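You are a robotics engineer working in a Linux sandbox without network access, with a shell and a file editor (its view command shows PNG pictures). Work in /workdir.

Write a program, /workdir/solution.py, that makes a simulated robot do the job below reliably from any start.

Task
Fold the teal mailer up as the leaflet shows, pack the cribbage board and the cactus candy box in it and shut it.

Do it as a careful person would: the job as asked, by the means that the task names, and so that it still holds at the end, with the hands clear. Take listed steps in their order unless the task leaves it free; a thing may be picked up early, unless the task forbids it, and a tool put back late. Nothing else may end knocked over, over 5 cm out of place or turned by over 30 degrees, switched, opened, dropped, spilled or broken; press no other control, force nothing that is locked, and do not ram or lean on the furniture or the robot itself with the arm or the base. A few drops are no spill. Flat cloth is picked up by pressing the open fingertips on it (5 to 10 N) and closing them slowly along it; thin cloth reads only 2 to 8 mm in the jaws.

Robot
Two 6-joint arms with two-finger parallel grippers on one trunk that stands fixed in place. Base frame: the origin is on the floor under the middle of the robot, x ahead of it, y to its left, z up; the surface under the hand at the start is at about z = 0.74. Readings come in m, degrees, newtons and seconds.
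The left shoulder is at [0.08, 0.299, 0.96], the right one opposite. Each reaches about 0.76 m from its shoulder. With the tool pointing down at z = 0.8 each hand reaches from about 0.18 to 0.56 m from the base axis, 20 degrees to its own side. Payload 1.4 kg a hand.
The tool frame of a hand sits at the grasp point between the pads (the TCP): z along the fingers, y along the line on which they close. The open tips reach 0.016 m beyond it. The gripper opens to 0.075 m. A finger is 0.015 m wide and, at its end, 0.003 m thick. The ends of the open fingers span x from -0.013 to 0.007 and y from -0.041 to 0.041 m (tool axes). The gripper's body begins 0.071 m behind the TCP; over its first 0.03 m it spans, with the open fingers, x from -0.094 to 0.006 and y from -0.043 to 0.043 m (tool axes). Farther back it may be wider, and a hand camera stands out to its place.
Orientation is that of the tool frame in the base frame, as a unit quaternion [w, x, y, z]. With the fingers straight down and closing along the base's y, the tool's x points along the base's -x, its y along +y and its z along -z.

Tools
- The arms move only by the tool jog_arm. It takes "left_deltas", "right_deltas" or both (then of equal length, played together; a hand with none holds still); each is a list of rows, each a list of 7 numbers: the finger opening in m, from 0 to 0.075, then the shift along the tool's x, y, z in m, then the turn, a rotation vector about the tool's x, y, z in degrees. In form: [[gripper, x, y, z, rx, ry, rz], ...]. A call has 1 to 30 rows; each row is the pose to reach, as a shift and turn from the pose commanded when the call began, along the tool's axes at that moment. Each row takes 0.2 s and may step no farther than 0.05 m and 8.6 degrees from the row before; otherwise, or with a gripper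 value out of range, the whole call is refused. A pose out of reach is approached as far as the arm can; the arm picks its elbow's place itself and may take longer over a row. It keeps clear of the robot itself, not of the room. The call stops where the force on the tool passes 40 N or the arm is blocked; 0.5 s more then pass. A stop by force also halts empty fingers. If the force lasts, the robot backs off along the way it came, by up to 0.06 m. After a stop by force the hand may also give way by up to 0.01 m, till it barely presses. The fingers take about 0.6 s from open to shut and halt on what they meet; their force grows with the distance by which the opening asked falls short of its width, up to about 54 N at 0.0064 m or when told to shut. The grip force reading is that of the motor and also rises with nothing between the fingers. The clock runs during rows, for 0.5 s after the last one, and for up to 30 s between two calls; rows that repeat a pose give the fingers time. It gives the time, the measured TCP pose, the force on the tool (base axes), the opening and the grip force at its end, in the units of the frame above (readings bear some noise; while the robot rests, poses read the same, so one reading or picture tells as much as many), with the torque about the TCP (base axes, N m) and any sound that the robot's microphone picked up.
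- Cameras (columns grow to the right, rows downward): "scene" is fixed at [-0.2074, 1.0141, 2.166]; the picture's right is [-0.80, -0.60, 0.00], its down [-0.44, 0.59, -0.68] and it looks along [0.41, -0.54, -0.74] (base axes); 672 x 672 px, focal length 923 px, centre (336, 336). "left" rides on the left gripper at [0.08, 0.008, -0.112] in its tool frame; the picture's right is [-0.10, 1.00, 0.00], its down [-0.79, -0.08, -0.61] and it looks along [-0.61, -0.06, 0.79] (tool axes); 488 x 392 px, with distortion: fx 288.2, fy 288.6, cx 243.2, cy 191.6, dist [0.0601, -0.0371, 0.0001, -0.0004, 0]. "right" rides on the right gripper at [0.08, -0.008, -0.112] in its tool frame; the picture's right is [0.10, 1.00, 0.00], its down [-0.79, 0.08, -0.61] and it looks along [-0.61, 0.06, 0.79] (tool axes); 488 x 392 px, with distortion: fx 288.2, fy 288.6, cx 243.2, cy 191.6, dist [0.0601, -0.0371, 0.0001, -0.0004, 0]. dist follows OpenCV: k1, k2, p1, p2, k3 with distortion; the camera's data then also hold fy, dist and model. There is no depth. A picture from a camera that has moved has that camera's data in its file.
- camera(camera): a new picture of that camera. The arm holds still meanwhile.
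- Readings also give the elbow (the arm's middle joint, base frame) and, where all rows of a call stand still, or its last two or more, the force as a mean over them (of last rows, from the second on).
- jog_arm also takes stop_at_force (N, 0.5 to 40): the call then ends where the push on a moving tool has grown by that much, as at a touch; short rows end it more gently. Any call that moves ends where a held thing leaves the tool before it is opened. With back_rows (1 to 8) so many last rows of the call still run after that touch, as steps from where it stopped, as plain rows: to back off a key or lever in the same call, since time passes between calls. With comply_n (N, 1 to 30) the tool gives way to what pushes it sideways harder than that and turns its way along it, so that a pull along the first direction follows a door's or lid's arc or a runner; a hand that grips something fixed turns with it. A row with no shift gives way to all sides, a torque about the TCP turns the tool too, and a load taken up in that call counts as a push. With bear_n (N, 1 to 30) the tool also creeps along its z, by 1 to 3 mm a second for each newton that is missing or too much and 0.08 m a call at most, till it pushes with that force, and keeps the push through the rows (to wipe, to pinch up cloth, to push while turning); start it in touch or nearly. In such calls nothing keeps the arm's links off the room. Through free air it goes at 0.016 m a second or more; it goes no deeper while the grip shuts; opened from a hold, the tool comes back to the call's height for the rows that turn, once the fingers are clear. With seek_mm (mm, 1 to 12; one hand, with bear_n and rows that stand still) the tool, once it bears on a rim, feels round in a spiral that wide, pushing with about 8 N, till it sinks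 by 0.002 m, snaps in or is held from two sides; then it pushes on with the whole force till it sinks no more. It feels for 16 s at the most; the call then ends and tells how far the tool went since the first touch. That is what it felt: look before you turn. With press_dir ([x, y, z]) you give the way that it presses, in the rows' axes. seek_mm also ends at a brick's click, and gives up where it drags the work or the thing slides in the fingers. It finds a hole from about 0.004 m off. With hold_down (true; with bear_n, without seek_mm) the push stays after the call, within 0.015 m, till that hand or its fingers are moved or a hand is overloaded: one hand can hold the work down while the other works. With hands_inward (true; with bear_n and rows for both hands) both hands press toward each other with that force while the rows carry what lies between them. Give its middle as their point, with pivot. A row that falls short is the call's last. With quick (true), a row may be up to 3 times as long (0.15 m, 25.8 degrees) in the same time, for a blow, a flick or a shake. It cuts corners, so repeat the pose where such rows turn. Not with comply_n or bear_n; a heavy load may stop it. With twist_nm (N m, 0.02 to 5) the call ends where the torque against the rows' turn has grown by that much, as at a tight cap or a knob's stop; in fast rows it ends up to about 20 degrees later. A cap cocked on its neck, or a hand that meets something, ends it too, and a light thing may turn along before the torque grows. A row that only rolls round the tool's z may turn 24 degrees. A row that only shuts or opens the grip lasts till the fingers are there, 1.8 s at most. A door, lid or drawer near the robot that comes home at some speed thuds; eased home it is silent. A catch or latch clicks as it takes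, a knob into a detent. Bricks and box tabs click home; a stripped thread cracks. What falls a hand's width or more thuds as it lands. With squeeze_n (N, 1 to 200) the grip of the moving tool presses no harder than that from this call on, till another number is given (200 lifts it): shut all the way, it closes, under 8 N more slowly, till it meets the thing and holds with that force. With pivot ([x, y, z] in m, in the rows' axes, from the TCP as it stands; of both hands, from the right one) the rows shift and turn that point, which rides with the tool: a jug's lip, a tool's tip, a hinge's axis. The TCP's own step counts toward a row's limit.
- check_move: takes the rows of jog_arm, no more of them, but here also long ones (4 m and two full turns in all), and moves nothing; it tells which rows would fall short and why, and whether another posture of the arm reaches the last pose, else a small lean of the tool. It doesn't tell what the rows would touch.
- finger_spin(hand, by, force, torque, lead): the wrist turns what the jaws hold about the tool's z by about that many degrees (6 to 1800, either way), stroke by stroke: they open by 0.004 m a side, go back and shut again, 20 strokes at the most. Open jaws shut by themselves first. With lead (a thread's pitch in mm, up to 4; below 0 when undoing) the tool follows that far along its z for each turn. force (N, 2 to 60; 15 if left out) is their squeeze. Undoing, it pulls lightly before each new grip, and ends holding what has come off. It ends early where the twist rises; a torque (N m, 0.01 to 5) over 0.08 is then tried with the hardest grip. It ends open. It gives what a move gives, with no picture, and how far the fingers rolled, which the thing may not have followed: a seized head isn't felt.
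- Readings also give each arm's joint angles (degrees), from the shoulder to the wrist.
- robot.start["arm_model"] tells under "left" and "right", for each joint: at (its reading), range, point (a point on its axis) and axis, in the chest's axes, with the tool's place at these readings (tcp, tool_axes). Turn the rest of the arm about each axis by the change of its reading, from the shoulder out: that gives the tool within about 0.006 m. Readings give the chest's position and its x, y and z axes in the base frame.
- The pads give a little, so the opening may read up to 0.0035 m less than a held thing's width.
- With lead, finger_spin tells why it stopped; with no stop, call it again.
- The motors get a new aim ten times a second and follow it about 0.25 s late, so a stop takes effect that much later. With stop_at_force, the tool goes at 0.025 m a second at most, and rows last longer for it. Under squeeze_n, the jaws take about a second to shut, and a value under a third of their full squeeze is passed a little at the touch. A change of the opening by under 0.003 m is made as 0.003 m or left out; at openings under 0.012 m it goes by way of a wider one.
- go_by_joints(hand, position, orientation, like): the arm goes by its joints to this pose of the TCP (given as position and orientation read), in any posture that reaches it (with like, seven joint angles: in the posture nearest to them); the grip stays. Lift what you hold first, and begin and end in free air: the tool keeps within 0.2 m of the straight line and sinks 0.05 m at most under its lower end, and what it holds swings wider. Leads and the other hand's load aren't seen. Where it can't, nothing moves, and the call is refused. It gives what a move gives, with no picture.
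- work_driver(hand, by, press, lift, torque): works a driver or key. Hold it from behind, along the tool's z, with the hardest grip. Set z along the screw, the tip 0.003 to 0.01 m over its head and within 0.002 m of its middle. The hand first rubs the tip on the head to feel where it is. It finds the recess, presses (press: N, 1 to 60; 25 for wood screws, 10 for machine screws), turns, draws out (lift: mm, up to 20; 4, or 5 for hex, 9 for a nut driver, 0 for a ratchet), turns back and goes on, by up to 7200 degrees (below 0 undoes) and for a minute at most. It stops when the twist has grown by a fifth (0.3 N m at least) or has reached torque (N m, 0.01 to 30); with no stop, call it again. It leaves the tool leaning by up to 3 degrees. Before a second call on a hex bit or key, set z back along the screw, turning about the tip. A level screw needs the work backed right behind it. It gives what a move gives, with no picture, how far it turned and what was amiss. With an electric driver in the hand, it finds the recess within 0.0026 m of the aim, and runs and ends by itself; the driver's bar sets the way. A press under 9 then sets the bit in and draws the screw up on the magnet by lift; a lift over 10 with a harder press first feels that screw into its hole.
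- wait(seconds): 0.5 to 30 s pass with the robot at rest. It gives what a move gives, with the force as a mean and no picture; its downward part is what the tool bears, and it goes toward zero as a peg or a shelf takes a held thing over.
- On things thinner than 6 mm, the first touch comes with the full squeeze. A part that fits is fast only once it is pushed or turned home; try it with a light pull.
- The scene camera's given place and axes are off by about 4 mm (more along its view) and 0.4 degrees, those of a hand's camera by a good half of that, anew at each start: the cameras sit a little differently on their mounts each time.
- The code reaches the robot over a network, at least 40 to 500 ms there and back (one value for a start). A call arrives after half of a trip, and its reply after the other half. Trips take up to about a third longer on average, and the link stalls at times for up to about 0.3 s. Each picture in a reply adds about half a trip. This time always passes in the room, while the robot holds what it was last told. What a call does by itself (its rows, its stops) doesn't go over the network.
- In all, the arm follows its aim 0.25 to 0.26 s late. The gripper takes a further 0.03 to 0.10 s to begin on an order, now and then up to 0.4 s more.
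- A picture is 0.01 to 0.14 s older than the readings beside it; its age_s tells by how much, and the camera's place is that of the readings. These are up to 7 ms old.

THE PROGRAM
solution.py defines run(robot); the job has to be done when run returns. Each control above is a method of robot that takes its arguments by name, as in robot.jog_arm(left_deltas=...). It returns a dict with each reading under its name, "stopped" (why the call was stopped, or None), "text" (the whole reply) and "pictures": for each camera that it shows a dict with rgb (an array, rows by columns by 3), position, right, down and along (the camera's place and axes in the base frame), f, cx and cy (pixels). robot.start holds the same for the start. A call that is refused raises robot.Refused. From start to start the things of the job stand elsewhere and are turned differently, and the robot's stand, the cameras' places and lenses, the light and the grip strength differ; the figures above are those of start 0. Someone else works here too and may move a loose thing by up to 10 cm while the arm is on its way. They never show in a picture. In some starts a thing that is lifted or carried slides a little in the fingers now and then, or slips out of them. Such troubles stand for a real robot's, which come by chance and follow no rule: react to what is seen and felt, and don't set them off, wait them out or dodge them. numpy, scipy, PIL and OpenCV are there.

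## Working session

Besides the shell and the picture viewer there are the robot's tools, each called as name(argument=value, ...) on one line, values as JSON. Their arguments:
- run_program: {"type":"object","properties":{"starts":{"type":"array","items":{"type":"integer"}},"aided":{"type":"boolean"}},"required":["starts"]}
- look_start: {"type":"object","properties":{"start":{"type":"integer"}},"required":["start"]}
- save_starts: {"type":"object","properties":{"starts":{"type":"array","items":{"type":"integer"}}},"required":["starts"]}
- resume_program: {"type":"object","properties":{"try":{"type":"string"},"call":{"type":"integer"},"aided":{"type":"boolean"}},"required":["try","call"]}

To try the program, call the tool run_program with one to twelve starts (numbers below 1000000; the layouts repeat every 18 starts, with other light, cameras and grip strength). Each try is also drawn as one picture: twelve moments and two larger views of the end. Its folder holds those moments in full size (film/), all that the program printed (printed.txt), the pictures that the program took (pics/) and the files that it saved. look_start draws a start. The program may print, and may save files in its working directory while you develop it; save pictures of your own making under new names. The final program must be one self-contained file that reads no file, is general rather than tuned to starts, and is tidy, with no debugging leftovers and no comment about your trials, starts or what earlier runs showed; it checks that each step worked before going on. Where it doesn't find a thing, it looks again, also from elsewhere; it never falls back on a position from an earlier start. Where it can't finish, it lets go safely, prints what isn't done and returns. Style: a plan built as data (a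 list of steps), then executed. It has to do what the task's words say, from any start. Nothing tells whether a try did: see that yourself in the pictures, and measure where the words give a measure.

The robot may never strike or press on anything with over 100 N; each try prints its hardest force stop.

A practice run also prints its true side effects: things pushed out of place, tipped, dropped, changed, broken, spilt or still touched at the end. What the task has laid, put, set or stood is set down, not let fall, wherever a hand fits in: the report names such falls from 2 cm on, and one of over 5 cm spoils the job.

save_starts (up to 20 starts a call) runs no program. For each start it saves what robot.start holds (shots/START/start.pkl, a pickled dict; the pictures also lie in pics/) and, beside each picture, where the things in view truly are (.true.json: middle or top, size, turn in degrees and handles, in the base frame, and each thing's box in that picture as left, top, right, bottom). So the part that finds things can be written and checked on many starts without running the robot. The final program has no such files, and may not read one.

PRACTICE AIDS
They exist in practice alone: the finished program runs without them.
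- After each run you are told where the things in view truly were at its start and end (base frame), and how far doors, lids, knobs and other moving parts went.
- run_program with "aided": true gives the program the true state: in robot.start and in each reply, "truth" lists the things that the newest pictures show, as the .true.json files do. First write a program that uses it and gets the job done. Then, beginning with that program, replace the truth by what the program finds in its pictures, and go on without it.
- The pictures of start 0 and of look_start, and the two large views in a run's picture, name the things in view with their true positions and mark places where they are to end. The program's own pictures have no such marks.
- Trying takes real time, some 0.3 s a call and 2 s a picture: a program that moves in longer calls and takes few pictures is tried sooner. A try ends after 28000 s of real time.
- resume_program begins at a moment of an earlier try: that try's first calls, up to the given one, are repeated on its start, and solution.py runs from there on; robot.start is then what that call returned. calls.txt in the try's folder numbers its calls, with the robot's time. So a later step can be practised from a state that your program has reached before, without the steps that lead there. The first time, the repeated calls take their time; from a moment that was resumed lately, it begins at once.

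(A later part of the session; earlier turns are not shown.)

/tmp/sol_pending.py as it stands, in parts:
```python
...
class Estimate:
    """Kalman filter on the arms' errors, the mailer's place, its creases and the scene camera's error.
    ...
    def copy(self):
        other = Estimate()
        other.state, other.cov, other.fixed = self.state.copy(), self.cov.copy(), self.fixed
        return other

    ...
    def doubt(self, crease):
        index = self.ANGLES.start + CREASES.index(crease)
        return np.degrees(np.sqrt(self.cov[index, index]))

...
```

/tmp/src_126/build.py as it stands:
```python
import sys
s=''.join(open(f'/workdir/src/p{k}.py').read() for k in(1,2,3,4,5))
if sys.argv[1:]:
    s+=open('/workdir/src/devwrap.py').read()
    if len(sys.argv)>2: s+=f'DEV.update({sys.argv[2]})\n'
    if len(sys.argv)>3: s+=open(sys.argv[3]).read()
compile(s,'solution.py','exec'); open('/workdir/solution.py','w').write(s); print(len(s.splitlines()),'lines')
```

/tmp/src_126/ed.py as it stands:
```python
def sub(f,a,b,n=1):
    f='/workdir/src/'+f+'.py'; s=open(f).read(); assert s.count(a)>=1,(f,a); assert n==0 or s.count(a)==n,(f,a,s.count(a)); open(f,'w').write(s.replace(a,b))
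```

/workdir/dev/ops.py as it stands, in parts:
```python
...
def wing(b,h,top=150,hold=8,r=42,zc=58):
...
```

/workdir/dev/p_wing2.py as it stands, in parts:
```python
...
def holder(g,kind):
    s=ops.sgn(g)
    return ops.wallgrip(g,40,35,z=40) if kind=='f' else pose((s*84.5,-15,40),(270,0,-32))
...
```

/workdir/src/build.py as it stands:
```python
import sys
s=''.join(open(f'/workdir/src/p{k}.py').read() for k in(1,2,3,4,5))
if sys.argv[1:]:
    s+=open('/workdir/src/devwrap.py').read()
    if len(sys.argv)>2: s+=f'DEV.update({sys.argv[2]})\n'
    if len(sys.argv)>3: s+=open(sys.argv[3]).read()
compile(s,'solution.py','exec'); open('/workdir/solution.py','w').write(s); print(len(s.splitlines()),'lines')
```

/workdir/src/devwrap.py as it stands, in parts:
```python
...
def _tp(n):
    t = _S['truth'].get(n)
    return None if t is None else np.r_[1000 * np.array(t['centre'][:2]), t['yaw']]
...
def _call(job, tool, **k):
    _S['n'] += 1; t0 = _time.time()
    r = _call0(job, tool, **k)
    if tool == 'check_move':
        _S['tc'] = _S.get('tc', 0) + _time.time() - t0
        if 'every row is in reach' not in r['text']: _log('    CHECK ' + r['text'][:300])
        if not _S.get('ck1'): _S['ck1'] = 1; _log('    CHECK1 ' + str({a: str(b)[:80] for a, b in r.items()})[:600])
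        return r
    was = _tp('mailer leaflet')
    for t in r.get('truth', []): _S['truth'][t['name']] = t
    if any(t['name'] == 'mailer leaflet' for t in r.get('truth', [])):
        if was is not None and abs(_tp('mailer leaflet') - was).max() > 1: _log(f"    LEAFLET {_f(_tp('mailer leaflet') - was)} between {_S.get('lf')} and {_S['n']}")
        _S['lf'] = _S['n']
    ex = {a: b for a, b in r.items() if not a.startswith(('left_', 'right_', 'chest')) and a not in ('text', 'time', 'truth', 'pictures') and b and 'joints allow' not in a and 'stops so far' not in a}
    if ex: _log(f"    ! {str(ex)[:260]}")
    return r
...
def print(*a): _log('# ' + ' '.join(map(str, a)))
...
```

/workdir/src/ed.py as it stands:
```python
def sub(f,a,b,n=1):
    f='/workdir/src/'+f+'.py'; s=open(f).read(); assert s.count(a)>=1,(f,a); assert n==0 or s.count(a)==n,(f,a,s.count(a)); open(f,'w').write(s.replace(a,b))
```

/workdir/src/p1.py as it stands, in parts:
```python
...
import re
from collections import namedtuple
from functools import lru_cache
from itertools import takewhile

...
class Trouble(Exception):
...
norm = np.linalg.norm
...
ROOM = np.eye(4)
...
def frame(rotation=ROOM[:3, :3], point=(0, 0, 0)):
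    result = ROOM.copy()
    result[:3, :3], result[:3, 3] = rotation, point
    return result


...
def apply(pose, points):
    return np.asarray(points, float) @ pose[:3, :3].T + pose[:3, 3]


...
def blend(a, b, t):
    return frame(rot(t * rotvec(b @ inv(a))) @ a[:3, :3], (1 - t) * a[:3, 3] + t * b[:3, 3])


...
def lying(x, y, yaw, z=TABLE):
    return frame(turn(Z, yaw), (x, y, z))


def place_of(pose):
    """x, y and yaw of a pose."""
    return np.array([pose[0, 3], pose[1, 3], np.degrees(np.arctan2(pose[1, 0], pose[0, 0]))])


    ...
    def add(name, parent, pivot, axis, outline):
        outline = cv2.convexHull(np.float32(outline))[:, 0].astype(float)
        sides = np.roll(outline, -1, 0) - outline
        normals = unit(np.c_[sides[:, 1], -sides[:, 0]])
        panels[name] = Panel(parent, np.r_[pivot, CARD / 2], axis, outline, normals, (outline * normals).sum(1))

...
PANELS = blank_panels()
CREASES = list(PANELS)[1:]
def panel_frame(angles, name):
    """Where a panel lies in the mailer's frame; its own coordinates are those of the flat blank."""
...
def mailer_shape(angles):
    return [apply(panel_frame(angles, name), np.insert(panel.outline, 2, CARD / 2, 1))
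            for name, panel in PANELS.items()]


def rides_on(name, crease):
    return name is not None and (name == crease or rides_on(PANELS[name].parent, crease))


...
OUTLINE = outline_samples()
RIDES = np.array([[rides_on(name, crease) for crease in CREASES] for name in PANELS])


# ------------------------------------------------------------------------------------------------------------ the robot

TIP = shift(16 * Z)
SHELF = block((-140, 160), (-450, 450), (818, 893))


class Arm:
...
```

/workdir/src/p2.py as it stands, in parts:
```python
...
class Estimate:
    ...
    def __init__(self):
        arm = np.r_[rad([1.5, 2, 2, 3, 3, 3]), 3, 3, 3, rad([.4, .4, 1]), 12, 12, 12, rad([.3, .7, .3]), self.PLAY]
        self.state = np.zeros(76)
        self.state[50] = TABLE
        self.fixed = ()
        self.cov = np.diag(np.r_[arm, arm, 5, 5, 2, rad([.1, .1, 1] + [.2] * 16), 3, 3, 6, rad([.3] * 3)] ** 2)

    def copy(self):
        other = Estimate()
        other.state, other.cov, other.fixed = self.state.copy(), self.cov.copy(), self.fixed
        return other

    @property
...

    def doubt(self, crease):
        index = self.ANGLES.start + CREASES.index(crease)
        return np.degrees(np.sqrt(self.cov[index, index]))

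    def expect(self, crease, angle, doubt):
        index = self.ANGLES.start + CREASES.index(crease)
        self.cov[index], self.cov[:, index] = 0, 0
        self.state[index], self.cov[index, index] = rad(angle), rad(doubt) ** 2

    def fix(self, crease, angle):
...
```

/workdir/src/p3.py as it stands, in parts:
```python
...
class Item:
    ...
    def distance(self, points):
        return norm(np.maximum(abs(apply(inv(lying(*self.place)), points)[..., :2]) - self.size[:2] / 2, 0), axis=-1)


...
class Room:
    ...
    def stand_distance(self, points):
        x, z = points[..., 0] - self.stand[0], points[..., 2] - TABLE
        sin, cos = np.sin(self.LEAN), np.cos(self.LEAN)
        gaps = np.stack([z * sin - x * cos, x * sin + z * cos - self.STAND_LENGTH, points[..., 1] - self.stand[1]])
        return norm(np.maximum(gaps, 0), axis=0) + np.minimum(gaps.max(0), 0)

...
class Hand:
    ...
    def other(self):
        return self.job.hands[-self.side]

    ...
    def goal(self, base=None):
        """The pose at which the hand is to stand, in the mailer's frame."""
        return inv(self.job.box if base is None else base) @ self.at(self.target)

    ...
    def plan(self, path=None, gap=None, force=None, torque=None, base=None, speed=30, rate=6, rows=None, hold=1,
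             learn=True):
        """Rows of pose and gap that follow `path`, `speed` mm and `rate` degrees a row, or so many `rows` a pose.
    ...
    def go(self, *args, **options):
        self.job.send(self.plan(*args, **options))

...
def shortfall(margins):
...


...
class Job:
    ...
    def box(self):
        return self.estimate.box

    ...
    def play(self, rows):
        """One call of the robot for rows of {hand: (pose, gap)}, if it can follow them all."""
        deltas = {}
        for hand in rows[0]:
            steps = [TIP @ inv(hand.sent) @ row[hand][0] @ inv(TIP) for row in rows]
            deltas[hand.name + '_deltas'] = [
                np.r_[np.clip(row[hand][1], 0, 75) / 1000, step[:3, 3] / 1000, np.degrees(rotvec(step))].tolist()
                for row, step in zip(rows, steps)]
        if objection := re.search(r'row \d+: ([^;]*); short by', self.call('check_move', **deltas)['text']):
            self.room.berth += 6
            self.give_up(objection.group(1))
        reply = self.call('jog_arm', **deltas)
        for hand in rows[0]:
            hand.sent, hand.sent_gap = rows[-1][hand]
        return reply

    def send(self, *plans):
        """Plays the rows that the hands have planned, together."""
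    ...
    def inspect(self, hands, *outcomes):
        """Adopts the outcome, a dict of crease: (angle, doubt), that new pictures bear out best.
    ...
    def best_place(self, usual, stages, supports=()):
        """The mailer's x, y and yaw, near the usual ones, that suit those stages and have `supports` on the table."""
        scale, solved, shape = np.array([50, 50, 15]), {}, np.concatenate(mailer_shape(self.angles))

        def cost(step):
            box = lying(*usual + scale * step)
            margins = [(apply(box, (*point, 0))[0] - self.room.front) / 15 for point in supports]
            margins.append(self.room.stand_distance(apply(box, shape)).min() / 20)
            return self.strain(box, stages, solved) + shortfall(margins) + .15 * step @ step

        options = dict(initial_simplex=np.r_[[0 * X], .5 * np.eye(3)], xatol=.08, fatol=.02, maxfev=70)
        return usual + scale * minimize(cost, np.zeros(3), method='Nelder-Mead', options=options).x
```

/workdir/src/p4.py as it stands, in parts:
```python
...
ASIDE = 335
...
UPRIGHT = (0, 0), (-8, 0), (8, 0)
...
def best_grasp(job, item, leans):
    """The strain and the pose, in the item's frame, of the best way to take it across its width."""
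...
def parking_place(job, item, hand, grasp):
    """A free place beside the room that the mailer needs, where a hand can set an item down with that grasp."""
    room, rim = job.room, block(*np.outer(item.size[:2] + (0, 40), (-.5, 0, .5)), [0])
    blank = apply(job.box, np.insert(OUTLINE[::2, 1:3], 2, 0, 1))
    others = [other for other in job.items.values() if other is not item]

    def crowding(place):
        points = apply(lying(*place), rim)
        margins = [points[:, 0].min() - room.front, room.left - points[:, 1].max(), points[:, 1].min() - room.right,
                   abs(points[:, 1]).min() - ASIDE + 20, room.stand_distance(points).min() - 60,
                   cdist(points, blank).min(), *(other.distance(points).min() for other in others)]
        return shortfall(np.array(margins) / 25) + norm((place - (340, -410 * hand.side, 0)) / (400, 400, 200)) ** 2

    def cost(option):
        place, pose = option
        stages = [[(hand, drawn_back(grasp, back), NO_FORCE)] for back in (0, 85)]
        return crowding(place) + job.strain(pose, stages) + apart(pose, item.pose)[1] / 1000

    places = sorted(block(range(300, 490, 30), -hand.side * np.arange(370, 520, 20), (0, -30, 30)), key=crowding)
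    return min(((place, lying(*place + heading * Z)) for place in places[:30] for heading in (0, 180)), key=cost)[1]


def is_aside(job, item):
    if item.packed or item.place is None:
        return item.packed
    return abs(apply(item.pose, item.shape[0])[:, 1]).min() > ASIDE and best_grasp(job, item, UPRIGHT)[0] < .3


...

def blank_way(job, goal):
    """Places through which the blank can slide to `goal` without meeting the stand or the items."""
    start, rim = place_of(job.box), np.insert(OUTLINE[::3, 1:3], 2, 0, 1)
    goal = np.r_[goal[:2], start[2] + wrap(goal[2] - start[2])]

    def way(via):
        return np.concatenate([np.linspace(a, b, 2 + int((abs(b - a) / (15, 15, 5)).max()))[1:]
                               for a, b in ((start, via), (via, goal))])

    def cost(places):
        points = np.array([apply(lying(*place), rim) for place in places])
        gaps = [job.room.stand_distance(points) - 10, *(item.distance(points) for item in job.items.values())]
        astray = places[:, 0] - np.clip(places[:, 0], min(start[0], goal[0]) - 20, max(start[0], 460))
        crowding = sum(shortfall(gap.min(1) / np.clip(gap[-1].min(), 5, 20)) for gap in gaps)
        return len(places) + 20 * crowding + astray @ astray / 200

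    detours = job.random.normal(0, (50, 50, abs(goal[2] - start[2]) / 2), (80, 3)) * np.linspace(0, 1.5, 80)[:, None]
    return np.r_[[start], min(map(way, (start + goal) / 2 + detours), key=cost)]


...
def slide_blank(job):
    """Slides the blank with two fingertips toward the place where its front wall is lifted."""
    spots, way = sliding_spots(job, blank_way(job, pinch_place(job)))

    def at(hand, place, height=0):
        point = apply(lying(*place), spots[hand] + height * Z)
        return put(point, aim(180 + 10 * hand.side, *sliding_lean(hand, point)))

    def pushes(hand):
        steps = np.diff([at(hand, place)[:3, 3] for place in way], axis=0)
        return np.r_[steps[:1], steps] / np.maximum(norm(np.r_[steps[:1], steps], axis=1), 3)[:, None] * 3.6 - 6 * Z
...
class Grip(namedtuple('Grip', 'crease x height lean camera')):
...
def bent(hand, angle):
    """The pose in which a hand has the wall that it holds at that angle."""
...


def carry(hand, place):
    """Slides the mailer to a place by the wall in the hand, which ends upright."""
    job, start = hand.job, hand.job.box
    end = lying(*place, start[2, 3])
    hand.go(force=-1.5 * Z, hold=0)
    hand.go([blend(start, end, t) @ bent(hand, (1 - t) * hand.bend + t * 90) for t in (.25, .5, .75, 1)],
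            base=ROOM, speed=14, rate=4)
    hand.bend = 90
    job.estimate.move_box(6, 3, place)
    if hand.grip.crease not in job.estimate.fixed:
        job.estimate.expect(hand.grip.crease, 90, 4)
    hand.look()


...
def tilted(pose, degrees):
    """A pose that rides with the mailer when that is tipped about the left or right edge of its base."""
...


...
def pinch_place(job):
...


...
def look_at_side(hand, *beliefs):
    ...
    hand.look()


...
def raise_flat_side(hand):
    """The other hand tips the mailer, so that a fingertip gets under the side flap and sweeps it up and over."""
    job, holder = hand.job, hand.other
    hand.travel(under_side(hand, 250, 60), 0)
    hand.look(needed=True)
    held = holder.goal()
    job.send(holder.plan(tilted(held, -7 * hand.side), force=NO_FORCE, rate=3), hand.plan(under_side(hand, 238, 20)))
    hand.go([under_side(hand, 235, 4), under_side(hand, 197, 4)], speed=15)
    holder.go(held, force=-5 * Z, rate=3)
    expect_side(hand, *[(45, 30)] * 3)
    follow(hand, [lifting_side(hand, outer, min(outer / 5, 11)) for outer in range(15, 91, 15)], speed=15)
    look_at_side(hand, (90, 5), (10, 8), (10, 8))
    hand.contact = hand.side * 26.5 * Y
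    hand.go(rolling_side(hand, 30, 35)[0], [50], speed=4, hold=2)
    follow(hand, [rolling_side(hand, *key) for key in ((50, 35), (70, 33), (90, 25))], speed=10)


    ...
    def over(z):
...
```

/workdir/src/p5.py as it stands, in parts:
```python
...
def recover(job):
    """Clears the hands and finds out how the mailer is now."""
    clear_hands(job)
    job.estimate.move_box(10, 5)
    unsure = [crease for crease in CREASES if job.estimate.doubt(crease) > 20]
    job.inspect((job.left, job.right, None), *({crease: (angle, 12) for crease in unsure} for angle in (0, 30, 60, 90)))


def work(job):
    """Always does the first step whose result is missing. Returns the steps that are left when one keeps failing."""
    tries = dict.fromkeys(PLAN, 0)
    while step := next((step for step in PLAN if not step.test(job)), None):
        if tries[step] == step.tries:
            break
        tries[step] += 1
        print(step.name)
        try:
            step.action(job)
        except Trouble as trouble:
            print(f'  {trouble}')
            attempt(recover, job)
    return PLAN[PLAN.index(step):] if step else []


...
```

View /workdir/pics/m.png

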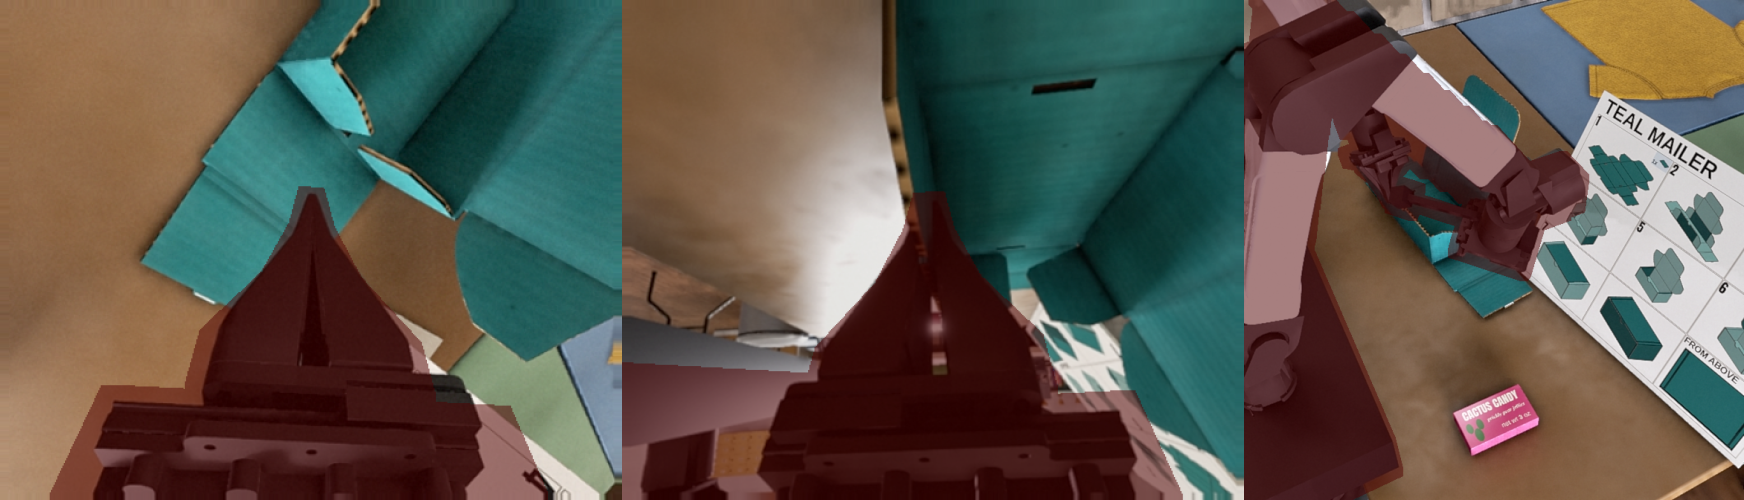

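resume_program(try="127_start100", call=381, aided=true)

```text
start 100: the program ran to its end; ended at 888 s after 437 calls; force stops 0; side effects: none; picture: runs/131_start100/film.png
truly, at the start (base frame, m): teal mailer middle [0.47, 0.033, 0.741], turned 47.0 degrees; cribbage board middle [0.316, 0.357, 0.748], turned -155.0 degrees; teal mailer inside top [0.467, 0.036, 0.743], turned 47.0 degrees; cactus candy box middle [0.323, -0.207, 0.749], turned 82.0 degrees; teal mailer left inner wall middle [0.342, -0.105, 0.741], turned to -0.0 degrees (shut 90.0, open 0.0); teal mailer left wall top middle [0.365, -0.081, 0.741], turned to -0.0 degrees (shut 90.0, open 0.0); teal mailer left outer wall middle [0.388, -0.055, 0.741], turned to -0.0 degrees (shut 90.0, open 0.0); teal mailer left back ear middle [0.337, 0.01, 0.741], turned to 0.0 degrees (shut 90.0, open 0.0); teal mailer left front ear middle [0.457, -0.101, 0.741], turned to -0.0 degrees (shut 90.0, open 0.0); teal mailer left lid wing middle [0.281, 0.071, 0.741], turned to 0.0 degrees (shut 90.0, open 0.0); teal mailer back wall middle [0.408, 0.09, 0.741], turned to -0.0 degrees (shut 90.0, open 0.0); teal mailer front wall middle [0.53, -0.023, 0.741], turned to 0.0 degrees (shut 90.0, open 0.0); teal mailer lid middle [0.349, 0.145, 0.741], turned to -0.0 degrees (shut 90.0, open 0.0); mailer leaflet middle [0.579, -0.329, 0.873], turned -84.0 degrees; teal mailer tuck flap middle [0.292, 0.197, 0.741], turned to -0.0 degrees (shut 90.0, open 0.0); teal mailer right back ear middle [0.483, 0.168, 0.741], turned to 0.0 degrees (shut 90.0, open 0.0)
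truly, at the end (base frame, m): teal mailer middle [0.375, 0.104, 0.741], turned -110.0 degrees; cribbage board middle [0.332, 0.409, 0.748], turned 180.0 degrees; teal mailer inside top [0.378, 0.103, 0.743], turned -110.0 degrees; cactus candy box middle [0.298, -0.409, 0.749], turned 0.0 degrees; teal mailer left front ear middle [0.359, 0.225, 0.771], turned to -0.8 degrees (shut 90.0, open 0.0); teal mailer left lid wing middle [0.476, 0.173, 0.853], turned to -0.6 degrees (shut 90.0, open 0.0); teal mailer left wall top middle [0.428, 0.249, 0.742], turned to 1.0 degrees (shut 90.0, open 0.0); teal mailer front wall middle [0.322, 0.124, 0.772], turned to 81.3 degrees (shut 90.0, open 0.0); teal mailer left inner wall middle [0.44, 0.281, 0.743], turned to 0.8 degrees (shut 90.0, open 0.0); teal mailer left outer wall middle [0.416, 0.217, 0.742], turned to 0.1 degrees (shut 90.0, open 0.0); teal mailer left back ear middle [0.459, 0.187, 0.772], turned to 15.3 degrees (shut 90.0, open 0.0); teal mailer lid middle [0.441, 0.079, 0.853], turned to -1.2 degrees (shut 90.0, open 0.0); teal mailer right inner wall middle [0.316, -0.054, 0.8], turned to 10.4 degrees (shut 90.0, open 0.0); teal mailer back wall middle [0.428, 0.084, 0.773], turned to 80.6 degrees (shut 90.0, open 0.0); teal mailer right front ear middle [0.313, 0.035, 0.775], turned to 87.6 degrees (shut 90.0, open 0.0); mailer leaflet middle [0.593, -0.37, 0.873], turned -79.0 degrees
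truly, parts that move: teal mailer left inner wall turns from 90 (shut) to 0 (open) degrees: -0 at the start, -0.1 to 1 on the way, 0.8 at the end; teal mailer left wall top turns from 90 (shut) to 0 (open) degrees: -0 at the start, -0 to 5.7 on the way, 1 at the end; teal mailer left outer wall turns from 90 (shut) to 0 (open) degrees: -0 at the start, -0 to 2.9 on the way, 0.1 at the end; teal mailer left back ear turns from 90 (shut) to 0 (open) degrees: 0 at the start, -9.7 to 30.5 on the way, 15.3 at the end; teal mailer left front ear turns from 90 (shut) to 0 (open) degrees: -0 at the start, -4.7 to 0.5 on the way, -0.8 at the end; teal mailer left lid wing turns from 90 (shut) to 0 (open) degrees: 0 at the start, -0.7 to 1.4 on the way, -0.6 at the end; teal mailer back wall turns from 90 (shut) to 0 (open) degrees: -0 at the start, -0 to 138.6 on the way, 80.6 at the end; teal mailer front wall turns from 90 (shut) to 0 (open) degrees: 0 at the start, 0 to 138.2 on the way, 81.3 at the end
not done: put the candy box aside
box[383 103 -110] err[8 -1 -0] fr=81 ba=80 lbe=6(15) rfe=85(88) rbe=79(88) ro=90(50) rt=60(17) ri=35(10) rw=10
```

```bash
cd /workdir; ./sm 131; W=150 ./lg 131_start100 381 560 | grep -v "^  inspect" | head -120
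```

```text
131_start100 t=888 real=382 cpu=74 fRbe381 +418 fRfe444 rRsw470 {LEAFLET [1 -39 6] between None and 484} b512 b519 [!521 the mailer is not where it was] b540 +540 [!560 the arm would meet the robot's body] +579 b612 [!614 the mailer is not where it was] [r!615 the arm would meet the robot's body] +617 [!619 the left hand cannot reach] [r!624 the arm would meet the robot's body] pcba626 {LEAFLET [8 6 -1] between 484 and 629} +648 +670 +692 +714 +736 +758 +780 E818
385 take_hold |l[-91 -65 86] e[-1 1 -1] F[1 0 0] g30.1/0 M[376 15 -88 0] fr=81 ba=81
386 LOOK l 140/169 l[-2 0 0] box[377 18 -88] err[1 3 0] fr=81 ba=81 rfe=-3
388 take_hold |l[-83 -65 71] e[0 -1 -3] F[0 1 1] g30.1/0 
390 take_hold |l[-53 -54 34] e[2 3 1] F[0 -1 0] g30.1/0 
392 take_hold |l[-52 -54 34] e[3 3 1] F[0 0 1] g2.2/51 M[379 15 -89 0] 
  place [338 -40 -101] usual (350, -40, -98) strain 0.00
394 carry |l[-38 -48 0] e[2 3 0] F[0 0 2] g2.2/51 
396 carry |l[7 -76 1] e[0 5 1] F[-1 -1 2] g2.2/51 M[345 -40 -100 0] fr=89
397 LOOK l 79/116 l[3 0 0] box[342 -36 -98] err[-3 4 2] fr=90 ba=79 rfe=-3
399 station |l[-38 -47 0] e[-1 5 0] F[-1 -2 4] g2.2/51 
401 fold_in |r[177 83 62] e[1 2 1] F[0 -1 1] 
402 LOOK r 194/212 r[-4 -1 0] box[344 -37 -99] err[-1 3 1] fr=90 ba=79 rfe=-3
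404 fold_in |r[119 76 21] e[0 -1 1] F[0 -1 1] 
406 fold_in |r[110 30 28] e[-2 -6 2] F[1 2 -1] M[332 -32 -101 1] fr=92 ba=86 rbe=25
408 fold_in |r[92 38 28] e[6 14 1] F[6 2 0] M[335 -29 -99 0] ba=92 rw=5
410 fold_in |r[73 49 22] e[15 15 -2] F[5 1 0] M[337 -24 -97 0] ba=82 rbe=65 rw=8
413 fold_in |r[157 21 70] e[1 1 0] F[0 1 0] M[334 -25 -99 0] rbe=36
416 LOOK rls 291/345 l[12 13 1] r[12 12 0] box[334 -23 -99] err[0 2 0] fr=90(93) ba=80 rfe=-3 rbe=37 rw=7
418 rest |r[291 -1 191] e[0 0 1] F[1 0 0] 
== fold the right back ear in | call 418 t=472 real=44 cpu=9 chk=7 | box[334 -23 -99] err[0 2 0] fr=90 ba=80 rfe=-3 rbe=37 rw=7
  place [350 -40 -98] usual (350, -40, -98) strain 0.00
420 carry |l[-30 -50 -4] e[-6 -7 -5] F[1 0 1] g2.2/51 M[333 -33 -100 0] ba=79
422 carry |l[-16 -30 -4] e[-7 -5 -5] F[-1 0 0] g2.2/51 M[351 -48 -99 0] 
423 LOOK l 60/73 l[-4 -4 -1] box[352 -45 -99] err[1 3 0] fr=90 ba=78 rfe=-3 rbe=36 rw=6
425 station |l[-36 -51 -6] e[-8 -5 -6] F[1 0 7] g2.2/50 
427 fold_in |r[178 50 64] e[0 -3 -1] F[0 0 0] 
428 LOOK r 273/304 r[-1 1 0] box[352 -45 -99] err[1 3 0] fr=90 ba=78 lbe=-4 rfe=-3 rbe=36 rw=7
430 fold_in |r[121 54 25] e[-1 0 1] F[0 1 0] 
432 fold_in |r[99 24 29] e[-2 -4 2] F[1 1 -1] rbe=77
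434 fold_in |r[78 26 27] e[-1 0 1] F[1 1 0] ba=76 rbe=111
436 fold_in |r[59 36 26] e[1 2 1] F[-1 -1 -1] ba=70 rbe=145
439 fold_in |r[156 22 72] e[0 2 1] F[0 0 0] rbe=86
442 LOOK rls 441/489 l[0 0 1] r[0 0 -1] box[352 -46 -99] err[0 2 0] fr=90 ba=70 lbe=-3 rfe=-3 rbe=86 rw=7
444 rest |r[270 -20 191] e[0 -1 0] F[1 0 0] 
== fold the right front ear in | call 444 t=508 real=72 cpu=13 chk=11 | box[352 -46 -99] err[0 2 0] fr=90 ba=70 lbe=-3 rfe=-3 rbe=86 rw=7
  place [371 -30 -83] usual (360, -30, -78) strain 0.01
446 carry |l[-36 -51 -5] e[-7 -4 -6] F[0 0 0] g2.2/51 
448 carry |l[-38 -38 -4] e[-5 -2 -5] F[1 1 0] g2.2/51 M[374 -34 -84 1] fr=90
449 LOOK l 64/87 l[-1 -4 -2] box[375 -31 -83] err[1 3 1] fr=90 ba=72 lbe=-3 rfe=-3 rbe=83(86) rw=8
451 station |l[-36 -52 -6] e[-6 -1 -5] F[2 1 4] g2.2/51 
453 fold_in |r[125 -106 83] e[0 -1 0] F[1 1 0] 
454 LOOK r 111/124 r[1 0 -1] box[374 -30 -83] err[0 3 1] fr=88 ba=72 lbe=-3 rfe=-3 rbe=83(86) rw=8
456 fold_in |r[112 -72 21] e[-1 1 0] F[1 -1 1] 
458 fold_in |r[113 -24 24] e[-5 0 2] F[1 -2 1] M[377 -29 -82 0] rfe=43
460 fold_in |r[88 -14 21] e[0 -2 0] F[1 0 1] rfe=93
462 fold_in |r[57 -25 22] e[1 -1 -1] F[1 0 1] rfe=149
465 fold_in |r[137 -27 83] e[0 0 0] F[0 -1 0] rfe=88
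468 LOOK rls 364/403 l[4 -1 1] r[2 -4 1] box[377 -26 -83] err[1 3 0] fr=88 ba=71 fl=2 lbe=-3 rfe=87 rbe=89(86) rw=7
470 rest |r[271 -123 190] e[0 -1 0] F[0 0 -1] 
== roll the right side wall over | call 470 t=546 real=103 cpu=18 chk=15 | box[377 -26 -83] err[1 3 0] fr=88 ba=71 fl=2 lbe=-3 rfe=87 rbe=89(86) rw=7
  place [350 20 -90] usual (350, 20, -90) strain 0.00
472 carry |l[-34 -51 -5] e[-8 1 -5] F[1 1 0] g2.2/51 
474 carry |l[-87 -70 -4] e[-6 -1 -5] F[2 0 -1] g2.2/52 M[344 11 -91 1] 
475 LOOK l 60/99 l[-3 3 -2] box[346 17 -91] err[2 6 0] fr=89 ba=71 lbe=-3 rfe=87 rbe=88 rw=7
477 let_go |l[-33 -50 -5] e[-5 -2 -3] F[0 0 -1] g2.2/51 
479 let_go |l[-32 -50 -4] e[-3 -2 -3] F[0 1 1] g30.2/0 fr=82
481 let_go |l[-67 -49 56] e[-1 -1 -1] F[1 0 -2] g30.2/0 
482 LOOK l 115/142 l[-1 -2 1] box[348 15 -91] err[3 4 0] fr=82 ba=70 lbe=-2 rfe=87 rbe=88 rw=7
  LEAFLET [1 -39 6] between None and 484
484 rest |l[-292 -72 154] e[1 -3 0] F[0 0 -1] g30.2/0 
486 take_hold |l[-142 84 90] e[-1 1 1] F[0 1 1] g30.2/0 
487 LOOK l 94/96 l[-4 4 -1] box[346 14 -91] err[1 3 0] fr=83 ba=70 lbe=-3 rfe=87 rbe=87 rw=7
489 take_hold |l[-134 76 74] e[0 -2 -3] F[-1 1 0] g30.2/0 
491 take_hold |l[-109 63 41] e[0 3 4] F[-1 1 1] g30.2/0 
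493 take_hold |l[-108 62 42] e[1 2 4] F[-2 1 3] g1.9/51 ba=76
  place [375 51 -91] usual (375, 50, -90) strain 0.00
495 carry |l[-39 54 4] e[1 3 4] F[-2 1 5] g1.9/51 
497 carry |l[-71 72 5] e[6 -7 5] F[1 1 3] g1.9/50 M[370 33 -85 2] ba=88 lbe=-6
498 LOOK l 61/62 l[-5 11 2] box[375 40 -85] err[5 7 0] fr=82 ba=90 lbe=-3(-6) lo=0 rfe=87 rbe=87 rw=7
500 station |l[-40 48 5] e[5 -8 4] F[1 -1 7] g1.9/51 
502 raise_flat_side |r[248 -6 62] e[0 2 -1] F[0 -1 2] 
503 LOOK r 147/228 r[10 5 -2] box[370 47 -85] err[0 13 0] fr=81 ba=84(88) li=-3 lbe=-2(-6) lo=0 rfe=87 rbe=87 rw=14(7)
505 raise_flat_side |l[-34 57 20] e[5 -2 12] F[0 -1 5] g1.9/51 |r[236 -10 21] e[0 -2 -1] F[0 0 1] M[382 33 -81 9] lbe=-10 lo=3 lt=6
507 raise_flat_side |r[196 -9 4] e[1 -1 -3] F[1 1 0] 
509 raise_flat_side |l[-34 56 5] e[5 -3 4] F[0 -1 5] g1.9/51 M[382 33 -81 2] lt=1 ro=12 rt=7 ri=6
511 raise_flat_side |r[110 -17 82] e[32 -16 -25] F[9 -3 1] M[376 58 -91 3] lbe=3 ro=62 rw=5
512 LOOK r BAD 71/188 r[0 0 0] box[370 47 -85] err[-6 -11 6] fr=81 ba=84(93) li=-3 lbe=-2(3) rfe=87 rbe=87 ro=90(62) rt=10(7) ri=10(7) rw=14(5)
514 LOOK rls 168/330 l[5 -15 0] r[2 -36 0] box[379 65 -90] err[3 7 2] fr=84 ba=92 lfe=4(-1) lbe=3 rfe=87 rbe=87 ro=87(62) rt=10(7) ri=10(7) rw=14(6)
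516 raise_flat_side |r[108 -21 72] e[38 -18 -33] F[13 -4 5] g49.0/0 M[386 78 -97 0] ba=92 lbe=10 rw=11
518 raise_flat_side |r[100 -12 48] e[53 -9 -25] F[19 -6 11] g48.3/0 M[396 92 -100 0] lbe=15 ro=51 rt=16 ri=23 rw=13
519 LOOK r BAD 14/111 r[0 0 0] box[379 65 -90] err[-17 -27 10] fr=84 ba=92 lfe=4(-1) lbe=3(15) rfe=87 rbe=87 ro=90(50) rt=60(16) ri=35(23) rw=14
521 LOOK rls 111/170 l[1 2 0] r[1 10 0] box[397 95 -100] err[1 3 0] fr=82 ba=91 li=-2(-5) lbe=4(15) rfe=87 rbe=87 ro=89(50) rt=60(17) ri=35(23) rw=14
TROUBLE the mailer is not where it was
#   the mailer is not where it was
523 clear_hands |r[143 -7 45] e[10 1 -2] F[3 -1 2] g49.4/0 M[394 88 -101 0] 
525 clear_hands |r[156 -7 41] e[23 1 -7] F[7 0 2] g73.9/0 
527 clear_hands |r[163 -38 101] e[9 0 -6] F[0 1 -1] g74.4/0 M[370 77 -106 2] ro=59 rt=9 ri=13 rw=11
529 clear_hands |l[-24 50 0] e[-1 2 2] F[0 0 0] g2.1/51 
531 let_go |l[-25 53 0] e[-2 5 2] F[0 1 0] g30.1/0 M[368 82 -106 2] ba=85 lbe=5
533 let_go |l[-52 39 59] e[0 0 -2] F[0 0 -1] g30.1/0 M[384 117 -102 14] ba=81 lo=0 ro=50
535 rest |l[-185 -184 123] e[2 -1 0] F[0 1 0] g30.1/0 M[289 129 -79 0] ro=29 rt=6 ri=10
537 rest |r[389 -40 193] e[-2 1 2] F[1 0 0] g74.6/0 ba=78
540 LOOK lrs BAD 13/279 l[0 0 0] r[0 0 0] box[397 95 -100] err[108 -34 -21] fr=82 ba=80 lbe=4 rfe=87 rbe=87 ro=89(29) rt=60(6) ri=60(10) rw=14(11)
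540 LOOK lrs 266/306 l[-1 1 -2] r[2 6 0] box[287 133 -79] err[-2 4 0] fr=82 ba=77 lbe=6 lw=-2 rfe=85(88) rbe=82(89) ro=94(29) rt=61(6) ri=60(10) rw=10
== roll the right side wall over | call 540 t=622 real=168 cpu=38 chk=24 | box[287 133 -79] err[-2 4 0] fr=82 ba=77 lbe=6 lw=-2 rfe=85(88) rbe=82(89) 
  free strain 0.00
542 take_hold |l[-141 73 93] e[1 1 0] F[0 1 1] g30.1/0 rbe=85
543 LOOK l 103/108 l[-1 0 -1] box[287 133 -79] err[-2 4 0] fr=82 ba=77 lbe=6 rfe=86 rbe=83(85) ro=94(29) rt=61(6) ri=60(10) rw=11
545 take_hold |l[-134 69 79] e[0 0 -1] F[0 0 0] g30.1/0 
547 take_hold |l[-109 57 38] e[0 1 -1] F[0 0 0] g30.1/0 
549 take_hold |l[-108 56 36] e[1 0 -2] F[0 -1 0] g2.1/51 M[284 129 -80 1] ba=83 lbe=2
  place [375 51 -91] usual (375, 50, -90) strain 0.00
551 carry |l[-40 51 -2] e[0 0 -2] F[0 1 1] g2.1/50 
553 carry |l[66 124 -3] e[-2 -4 -3] F[-1 -2 1] g2.1/51 M[355 58 -99 0] ba=88 lbe=8
554 LOOK l 47/55 l[3 1 0] box[361 60 -98] err[6 2 1] fr=82 ba=89 lbe=6 rfe=85 rbe=83(85) ro=94(29) rt=61(6) ri=60(10) rw=11
556 station |l[-41 56 -5] e[-2 -5 -5] F[0 -1 4] g2.1/51 
558 raise_bent_side |r[110 -43 101] e[-1 0 0] F[0 1 -1] g65.4/0 
559 LOOK r 175/225 r[1 7 1] box[357 61 -99] err[2 3 0] fr=79(82) ba=87 li=2 lbe=6 rfe=80(88) rbe=84 ro=93(29) rt=62(6) ri=60(10) rw=11
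  CHECK right hand would fall short: row 5, 6, 7, 8, 9 (row 5: the arm would meet the robot's body; short by 0.006 m and 0.0 degrees; no clear posture
560 raise_bent_side |r[111 -36 102] e[0 0 0] F[0 1 -1] g65.4/0 
TROUBLE the arm would meet the robot's body
#   the arm would meet the robot's body
```

```bash
cd /workdir; cat > /tmp/e3.py <<'E'
exec(open('/workdir/src/replay.py').read())
run=sys.argv[1]; ref=None
for f in sorted(glob.glob(f'/workdir/runs/{run}/pics/*scene.png')):
    im=cv2.imread(f,0).astype(np.float32)
    if ref is None: ref=im
    # right border patch of the leaflet
    y0,y1,x0,x1=map(int,sys.argv[2:6]); r=cv2.matchTemplate(im,ref[y0:y1,x0:x1],cv2.TM_CCOEFF_NORMED); _,m,_,p=cv2.minMaxLoc(r)
    print(f.split('/')[-1][:4],(p[0]-x0,p[1]-y0),'%.2f'%m,end=' | ')
E
ls runs/127_start100/pics | grep scene.png | head -3; python3 /tmp/e3.py 127_start100 170 230 560 660
```

```text
000_scene.png
001_scene.png
011_scene.png
000_ (0, 0) 1.00 | 001_ (0, 0) 1.00 | 011_ (0, 0) 1.00 | 019_ (0, 0) 1.00 | 077_ (0, 0) 1.00 | 093_ (0, 0) 1.00 | 1001 (-325, 21) 0.60 | 1016 (-344, -146) 0.60 | 1028 (-343, -147) 0.61 | 1040 (-342, -147) 0.61 | 145_ (0, 0) 1.00 | 166_ (0, 0) 1.00 | 187_ (10, 3) 0.97 | 391_ (10, 3) 0.97 | 457_ (-77, -37) 0.59 | 484_ (-77, -37) 0.59 | 511_ (-345, -87) 0.64 | 605_ (-489, -170) 0.64 | 625_ (-341, -148) 0.61 | 659_ (-71, -39) 0.58 | 680_ (-71, -39) 0.58 | 687_ (-71, -39) 0.58 | 755_ (-447, -121) 0.62 | 781_ (-453, -112) 0.60 | 930_ (-492, -169) 0.59 | 975_ (-343, -147) 0.61 | 996_ (-343, -146) 0.60 | 
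```

```bash
cd /workdir; cat > /tmp/e4.py <<'E'
import cv2,sys,glob,numpy as np
run=sys.argv[1]; ims=[]
for n in sys.argv[2:]:
    im=cv2.imread(f'/workdir/runs/{run}/pics/{n}_scene.png')[60:660,250:]; im=cv2.resize(im,None,fx=.65,fy=.65,interpolation=cv2.INTER_AREA); cv2.putText(im,n,(5,15),0,.5,(0,255,255)); ims.append(im)
cv2.imwrite('/workdir/pics/m.png',np.hstack(ims))
E
python3 /tmp/e4.py 127_start100 166 187 391 457 484 511; grep -n "camera" runs/127_start100/calls.txt | grep scene | sed -n 5,13p; W=120 ./lg 127_start100 120 170
```

```text
120 slide_blank |l[268 216 4] e[11 -4 0] F[-3 1 3] |r[2 160 4] e[1 -1 1] F[-1 -1 5] M[475 112 11 0] 
122 slide_blank |l[267 216 4] e[0 0 0] F[-1 0 6] |r[1 159 4] e[-1 -1 -1] F[1 1 7] 
124 slide_blank |l[42 254 73] e[1 2 0] F[0 0 0] |r[-120 34 75] e[3 -1 1] F[0 0 0] 
127 LOOK lrs 752/783 l[28 2 0] r[9 18 -1] box[474 116 12] err[-1 5 0] 
  inspect  752/783
== slide the blank into place | call 127 t=123 real=76 cpu=16 chk=11 | box[474 116 12] err[-1 5 0] 
129 slide_blank |l[-38 248 52] e[1 1 -1] F[1 1 0] 
131 slide_blank |r[-42 -42 51] e[-3 -3 -2] F[0 -1 1] 
132 LOOK l 132/140 l[0 2 0] box[474 116 12] err[-1 5 0] 
133 LOOK r 168/174 r[0 1 1] box[474 116 12] err[-1 5 0] 
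135 slide_blank |l[-42 247 8] e[-3 0 0] F[0 0 1] |r[-39 -39 8] e[0 0 1] F[0 0 0] 
137 slide_blank |l[-41 247 2] e[-2 0 -1] F[-1 1 7] |r[-42 -40 3] e[-3 -1 0] F[-1 -1 8] 
139 slide_blank |l[122 195 4] e[3 -3 1] F[-1 3 4] |r[-126 40 3] e[-6 -1 0] F[1 1 8] M[423 119 -33 0] 
141 slide_blank |l[122 197 4] e[0 2 0] F[0 0 6] |r[-124 41 3] e[2 1 1] F[0 0 5] 
143 slide_blank |l[-41 250 73] e[0 1 0] F[0 0 0] |r[-42 -40 75] e[0 2 1] F[0 1 -1] 
146 LOOK lrs 631/665 l[39 0 0] r[-25 6 -1] box[422 122 -32] err[0 3 0] 
  inspect  631/665
== slide the blank into place | call 146 t=143 real=92 cpu=18 chk=12 | box[422 122 -32] err[0 3 0] 
148 slide_blank |l[-116 169 52] e[1 0 -1] F[1 1 0] 
150 slide_blank |r[65 -40 52] e[0 -1 -1] F[0 0 1] 
151 LOOK l 158/172 l[1 0 0] box[422 122 -32] err[0 3 0] 
152 LOOK r 188/194 r[-2 1 0] box[422 122 -32] err[0 3 0] 
154 slide_blank |l[-116 170 9] e[1 1 1] F[1 -1 1] |r[64 -39 8] e[0 0 0] F[1 0 0] 
156 slide_blank |l[-119 167 2] e[-2 -2 -1] F[0 0 8] |r[64 -42 3] e[-1 -3 0] F[-1 -1 8] 
158 slide_blank |l[-17 142 3] e[10 0 0] F[-4 0 4] |r[26 -136 2] e[4 -4 -1] F[-3 -1 5] M[389 69 -59 0] 
160 slide_blank |l[-18 142 4] e[0 0 0] F[2 2 6] |r[24 -136 2] e[-2 0 0] F[0 -1 6] 
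162 slide_blank |l[-120 168 73] e[0 -1 -1] F[-1 -1 0] |r[66 -42 72] e[1 1 1] F[0 2 0] 
165 LOOK lrs 561/601 l[15 6 0] r[-9 -14 -2] box[389 72 -59] err[0 3 0] 
  inspect  561/601
== lift the front wall | call 165 t=161 real=108 cpu=20 chk=14 | box[389 72 -59] err[0 3 0] 
167 rest |r[276 -284 189] e[1 0 -1] F[0 1 1] 
169 over_front_wall |l[-25 -79 58] e[0 -1 -1] F[0 1 0] g75.0/0 
170 LOOK l 113/126 l[1 -1 0] box[390 73 -59] err[1 4 0] 
```

View /workdir/pics/m.png

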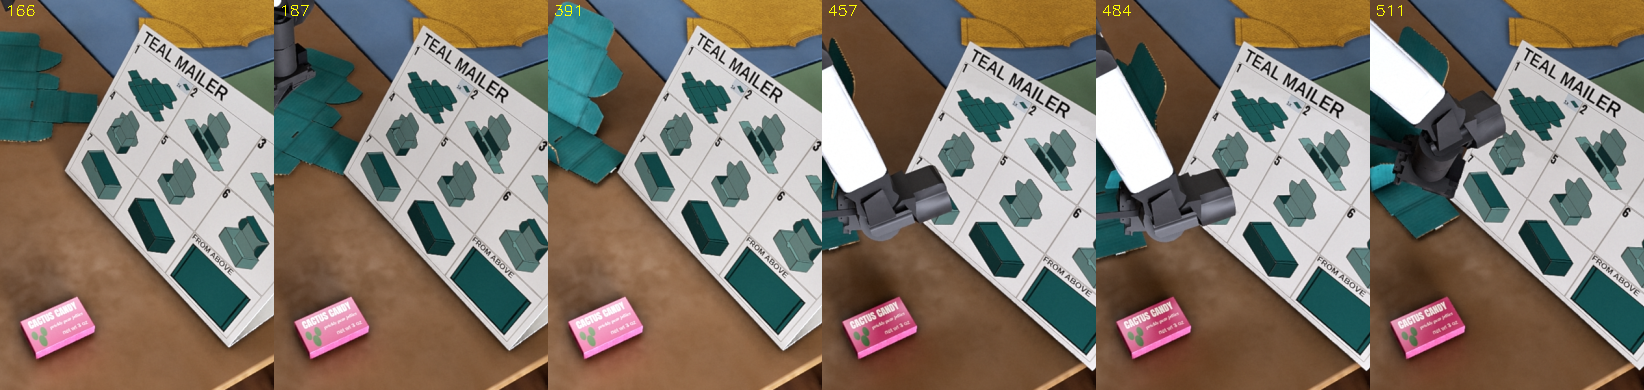

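```bash
cd /workdir; cat > /tmp/ed4.py <<'E'
exec(open('/workdir/src/ed.py').read())
sub('p1', """RIDES = np.array([[rides_on(name, crease) for crease in CREASES] for name in PANELS])
""", """RIDES = np.array([[rides_on(name, crease) for crease in CREASES] for name in PANELS])


def mailer_edges(angles):
    \"\"\"Points along the panels' edges, in the mailer's frame.\"\"\"
    rows = OUTLINE[::3]
    return np.concatenate([apply(panel_frame(angles, name), np.insert(rows[rows[:, 0] == k, 1:3], 2, 0, 1))
                           for k, name in enumerate(PANELS)])
""")
sub('p3', "scale, solved, shape = np.array([50, 50, 15]), {}, np.concatenate(mailer_shape(self.angles))", "scale, solved, edges = np.array([50, 50, 15]), {}, mailer_edges(self.angles)")
sub('p3', "margins.append(self.room.stand_distance(apply(box, shape)).min() / 20)", "margins.append((self.room.stand_distance(apply(box, edges)).min() - 15) / 25)")
sub('p4', "    blank = apply(job.box, np.insert(OUTLINE[::2, 1:3], 2, 0, 1))\n", "    blank = apply(job.box, mailer_edges(job.angles))\n")
sub('p4', '''def blank_way(job, goal):
    """Places through which the blank can slide to `goal` without meeting the stand or the items."""
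    start, rim = place_of(job.box), np.insert(OUTLINE[::3, 1:3], 2, 0, 1)
''', '''def sliding_way(job, goal):
    """Places through which the mailer can slide to `goal` without meeting the stand or the items."""
    start, edges = place_of(job.box), mailer_edges(job.angles)
    loose = [item for item in job.items.values() if not item.packed]
''')
sub('p4', '''        points = np.array([apply(lying(*place), rim) for place in places])
        gaps = [job.room.stand_distance(points) - 10, *(item.distance(points) for item in job.items.values())]
        astray = places[:, 0] - np.clip(places[:, 0], min(start[0], goal[0]) - 20, max(start[0], 460))
        crowding = sum(shortfall(gap.min(1) / np.clip(gap[-1].min(), 5, 20)) for gap in gaps)
        return len(places) + 20 * crowding + astray @ astray / 200

    detours = job.random.normal(0, (50, 50, abs(goal[2] - start[2]) / 2), (80, 3)) * np.linspace(0, 1.5, 80)[:, None]
    return np.r_[[start], min(map(way, (start + goal) / 2 + detours), key=cost)]
''', '''        points = np.array([apply(lying(*place), edges) for place in places])
        gaps = [job.room.stand_distance(points) - 20, *(item.distance(points) for item in loose)]
        astray = places[:, 0] - np.clip(places[:, 0], min(start[0], goal[0]) - 20, max(start[0], 460))
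        crowding = sum(shortfall(1 + (gap.min(1) - min(gap[-1].min(), 20)) / 20) for gap in gaps)
        return norm(np.diff(places, axis=0) / stride, axis=1).sum() + 20 * crowding + astray @ astray / 200

    detours = job.random.normal(0, (50, 50, abs(goal[2] - start[2]) / 2), (80, 3)) * np.linspace(0, 1.5, 80)[:, None]
    return min(map(way, (start + goal) / 2 + detours), key=cost)
''')
sub('p4', '''        return np.concatenate([np.linspace(a, b, 2 + int((abs(b - a) / (15, 15, 5)).max()))[1:]
                               for a, b in ((start, via), (via, goal))])
''', '''        there, on = (np.linspace(a, b, 2 + int((abs(b - a) / stride).max())) for a, b in ((start, via), (via, goal)))
        return np.r_[there, on[1:]]
''')
sub('p4', "start, edges = place_of(job.box), mailer_edges(job.angles)", "start, edges, stride = place_of(job.box), mailer_edges(job.angles), (14, 14, 4)")
sub('p4', "blank_way(job, pinch_place(job))", "sliding_way(job, pinch_place(job))")
sub('p4', '''    job, start = hand.job, hand.job.box
    end = lying(*place, start[2, 3])
    hand.go(force=-1.5 * Z, hold=0)
    hand.go([blend(start, end, t) @ bent(hand, (1 - t) * hand.bend + t * 90) for t in (.25, .5, .75, 1)],
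            base=ROOM, speed=14, rate=4)
''', '''    job, way = hand.job, sliding_way(hand.job, place)
    hand.go(force=-1.5 * Z, hold=0)
    hand.go([lying(*stop, job.box[2, 3]) @ bent(hand, angle)
             for stop, angle in zip(way, np.linspace(hand.bend, 90, len(way)))][1:], base=ROOM, speed=20, rate=5)
''')
# sweep of the side flap with the back wall leaning out
sub('p4', '''    """The other hand tips the mailer, so that a fingertip gets under the side flap and sweeps it up and over."""
''', '''    """The other hand tips the mailer, so that a fingertip gets under the side flap and sweeps it up and over.

    A back wall that is still loose leans back meanwhile, which lets the flap pass the lid's wing.
    """
''')
sub('p4', """    held = holder.goal()
    job.send(holder.plan(tilted(held, -7 * hand.side)""", """    held, leaning = holder.goal(), bent(holder, 90 if 'back' in job.estimate.fixed else 84)
    job.send(holder.plan(tilted(held, -7 * hand.side)""")
sub('p4', """    holder.go(held, force=-5 * Z, rate=3)
""", """    holder.go(leaning, force=-5 * Z, rate=3)
""")
sub('p4', """    look_at_side(hand, (90, 5), (10, 8), (10, 8))
""", """    holder.go(held, rate=3)
    look_at_side(hand, (90, 5), (10, 8), (10, 8))
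""")
# creases in hand
sub('p2', """        self.fixed = ()
""", """        self.fixed = self.unsure = ()
""")
sub('p2', """        other = Estimate()
        other.state, other.cov, other.fixed = self.state.copy(), self.cov.copy(), self.fixed
        return other
""", """        return deepcopy(self)
""")
sub('p1', "from collections import namedtuple\n", "from collections import namedtuple\nfrom copy import deepcopy\n")
sub('p2', """    def doubt(self, crease):
        index = self.ANGLES.start + CREASES.index(crease)
        return np.degrees(np.sqrt(self.cov[index, index]))

    def expect(self, crease, angle, doubt):
        index = self.ANGLES.start + CREASES.index(crease)
""", """    def expect(self, crease, angle, doubt):
        \"\"\"Sets a crease's angle. With a wide doubt, the crease counts as unsure till the step ends.\"\"\"
        self.unsure += (crease,) * (doubt > 20)
        index = self.ANGLES.start + CREASES.index(crease)
""")
sub('p5', """    unsure = [crease for crease in CREASES if job.estimate.doubt(crease) > 20]
    job.inspect((job.left, job.right, None), *({crease: (angle, 12) for crease in unsure} for angle in (0, 30, 60, 90)))
""", """    unsure = [crease for crease in CREASES if crease in job.estimate.unsure and crease not in job.estimate.fixed]
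    job.inspect((job.left, job.right, None),
                *({crease: (later if k else first, 14) for k, crease in enumerate(unsure)}
                  for first in (0, 30, 60, 90) for later in (0, 45, 90)[:len(unsure) + 1]))
""")
sub('p5', """        print(step.name)
        try:
""", """        print(step.name)
        job.estimate.unsure = ()
        try:
""")
sub('p3', "            self.room.berth += 6\n", "            self.room.berth = min(self.room.berth + 5, 15)\n")
sub('p4', """    if item.packed or item.place is None:
        return item.packed
    return abs(apply(item.pose, item.shape[0])[:, 1]).min() > ASIDE and best_grasp(job, item, UPRIGHT)[0] < .3
""", """    if item.packed or (item.name, 'aside') in job.done:
        return True
    if abs(apply(item.pose, item.shape[0])[:, 1]).min() > ASIDE and best_grasp(job, item, UPRIGHT)[0] < .3:
        job.done.add((item.name, 'aside'))
    return (item.name, 'aside') in job.done
""")
E
python3 /tmp/ed4.py; grep -n "\.doubt(\|OUTLINE\[" src/p*.py src/devwrap.py
```

```text
src/p1.py:207:    rows = OUTLINE[::3]
src/p2.py:274:        eye, owner, crease = camera[:3, 3], OUTLINE[:, 0].astype(int), OUTLINE[:, 5] > 0
src/p2.py:278:        points = np.einsum('kij,kj->ki', axes, np.c_[OUTLINE[:, 1:3], CARD / 2 * (1 + facing * ~crease)]) + origins
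src/p2.py:279:        outward = np.einsum('kij,kj->ki', axes[..., :2], OUTLINE[:, 3:5])
```

```bash
cd /workdir; cat > /tmp/ed5.py <<'E'
exec(open('/workdir/src/ed.py').read())
sub('p4', "(14, 14, 4)", "(15, 15, 5)")
sub('p4', "base=ROOM, speed=20, rate=5)", "base=ROOM, speed=15, rate=5)")
sub('p4', "best_grasp(job, item, UPRIGHT)[0] < .3:", "best_grasp(job, item, UPRIGHT)[0] < .6:")
sub('devwrap', """    was = _tp('mailer leaflet')
""", """    was = _tp('mailer leaflet')
""")
E
python3 /tmp/ed5.py; python3 src/build.py dev "halt=8"; awk 'length>120' src/p*.py
```

```text
2519 lines
```

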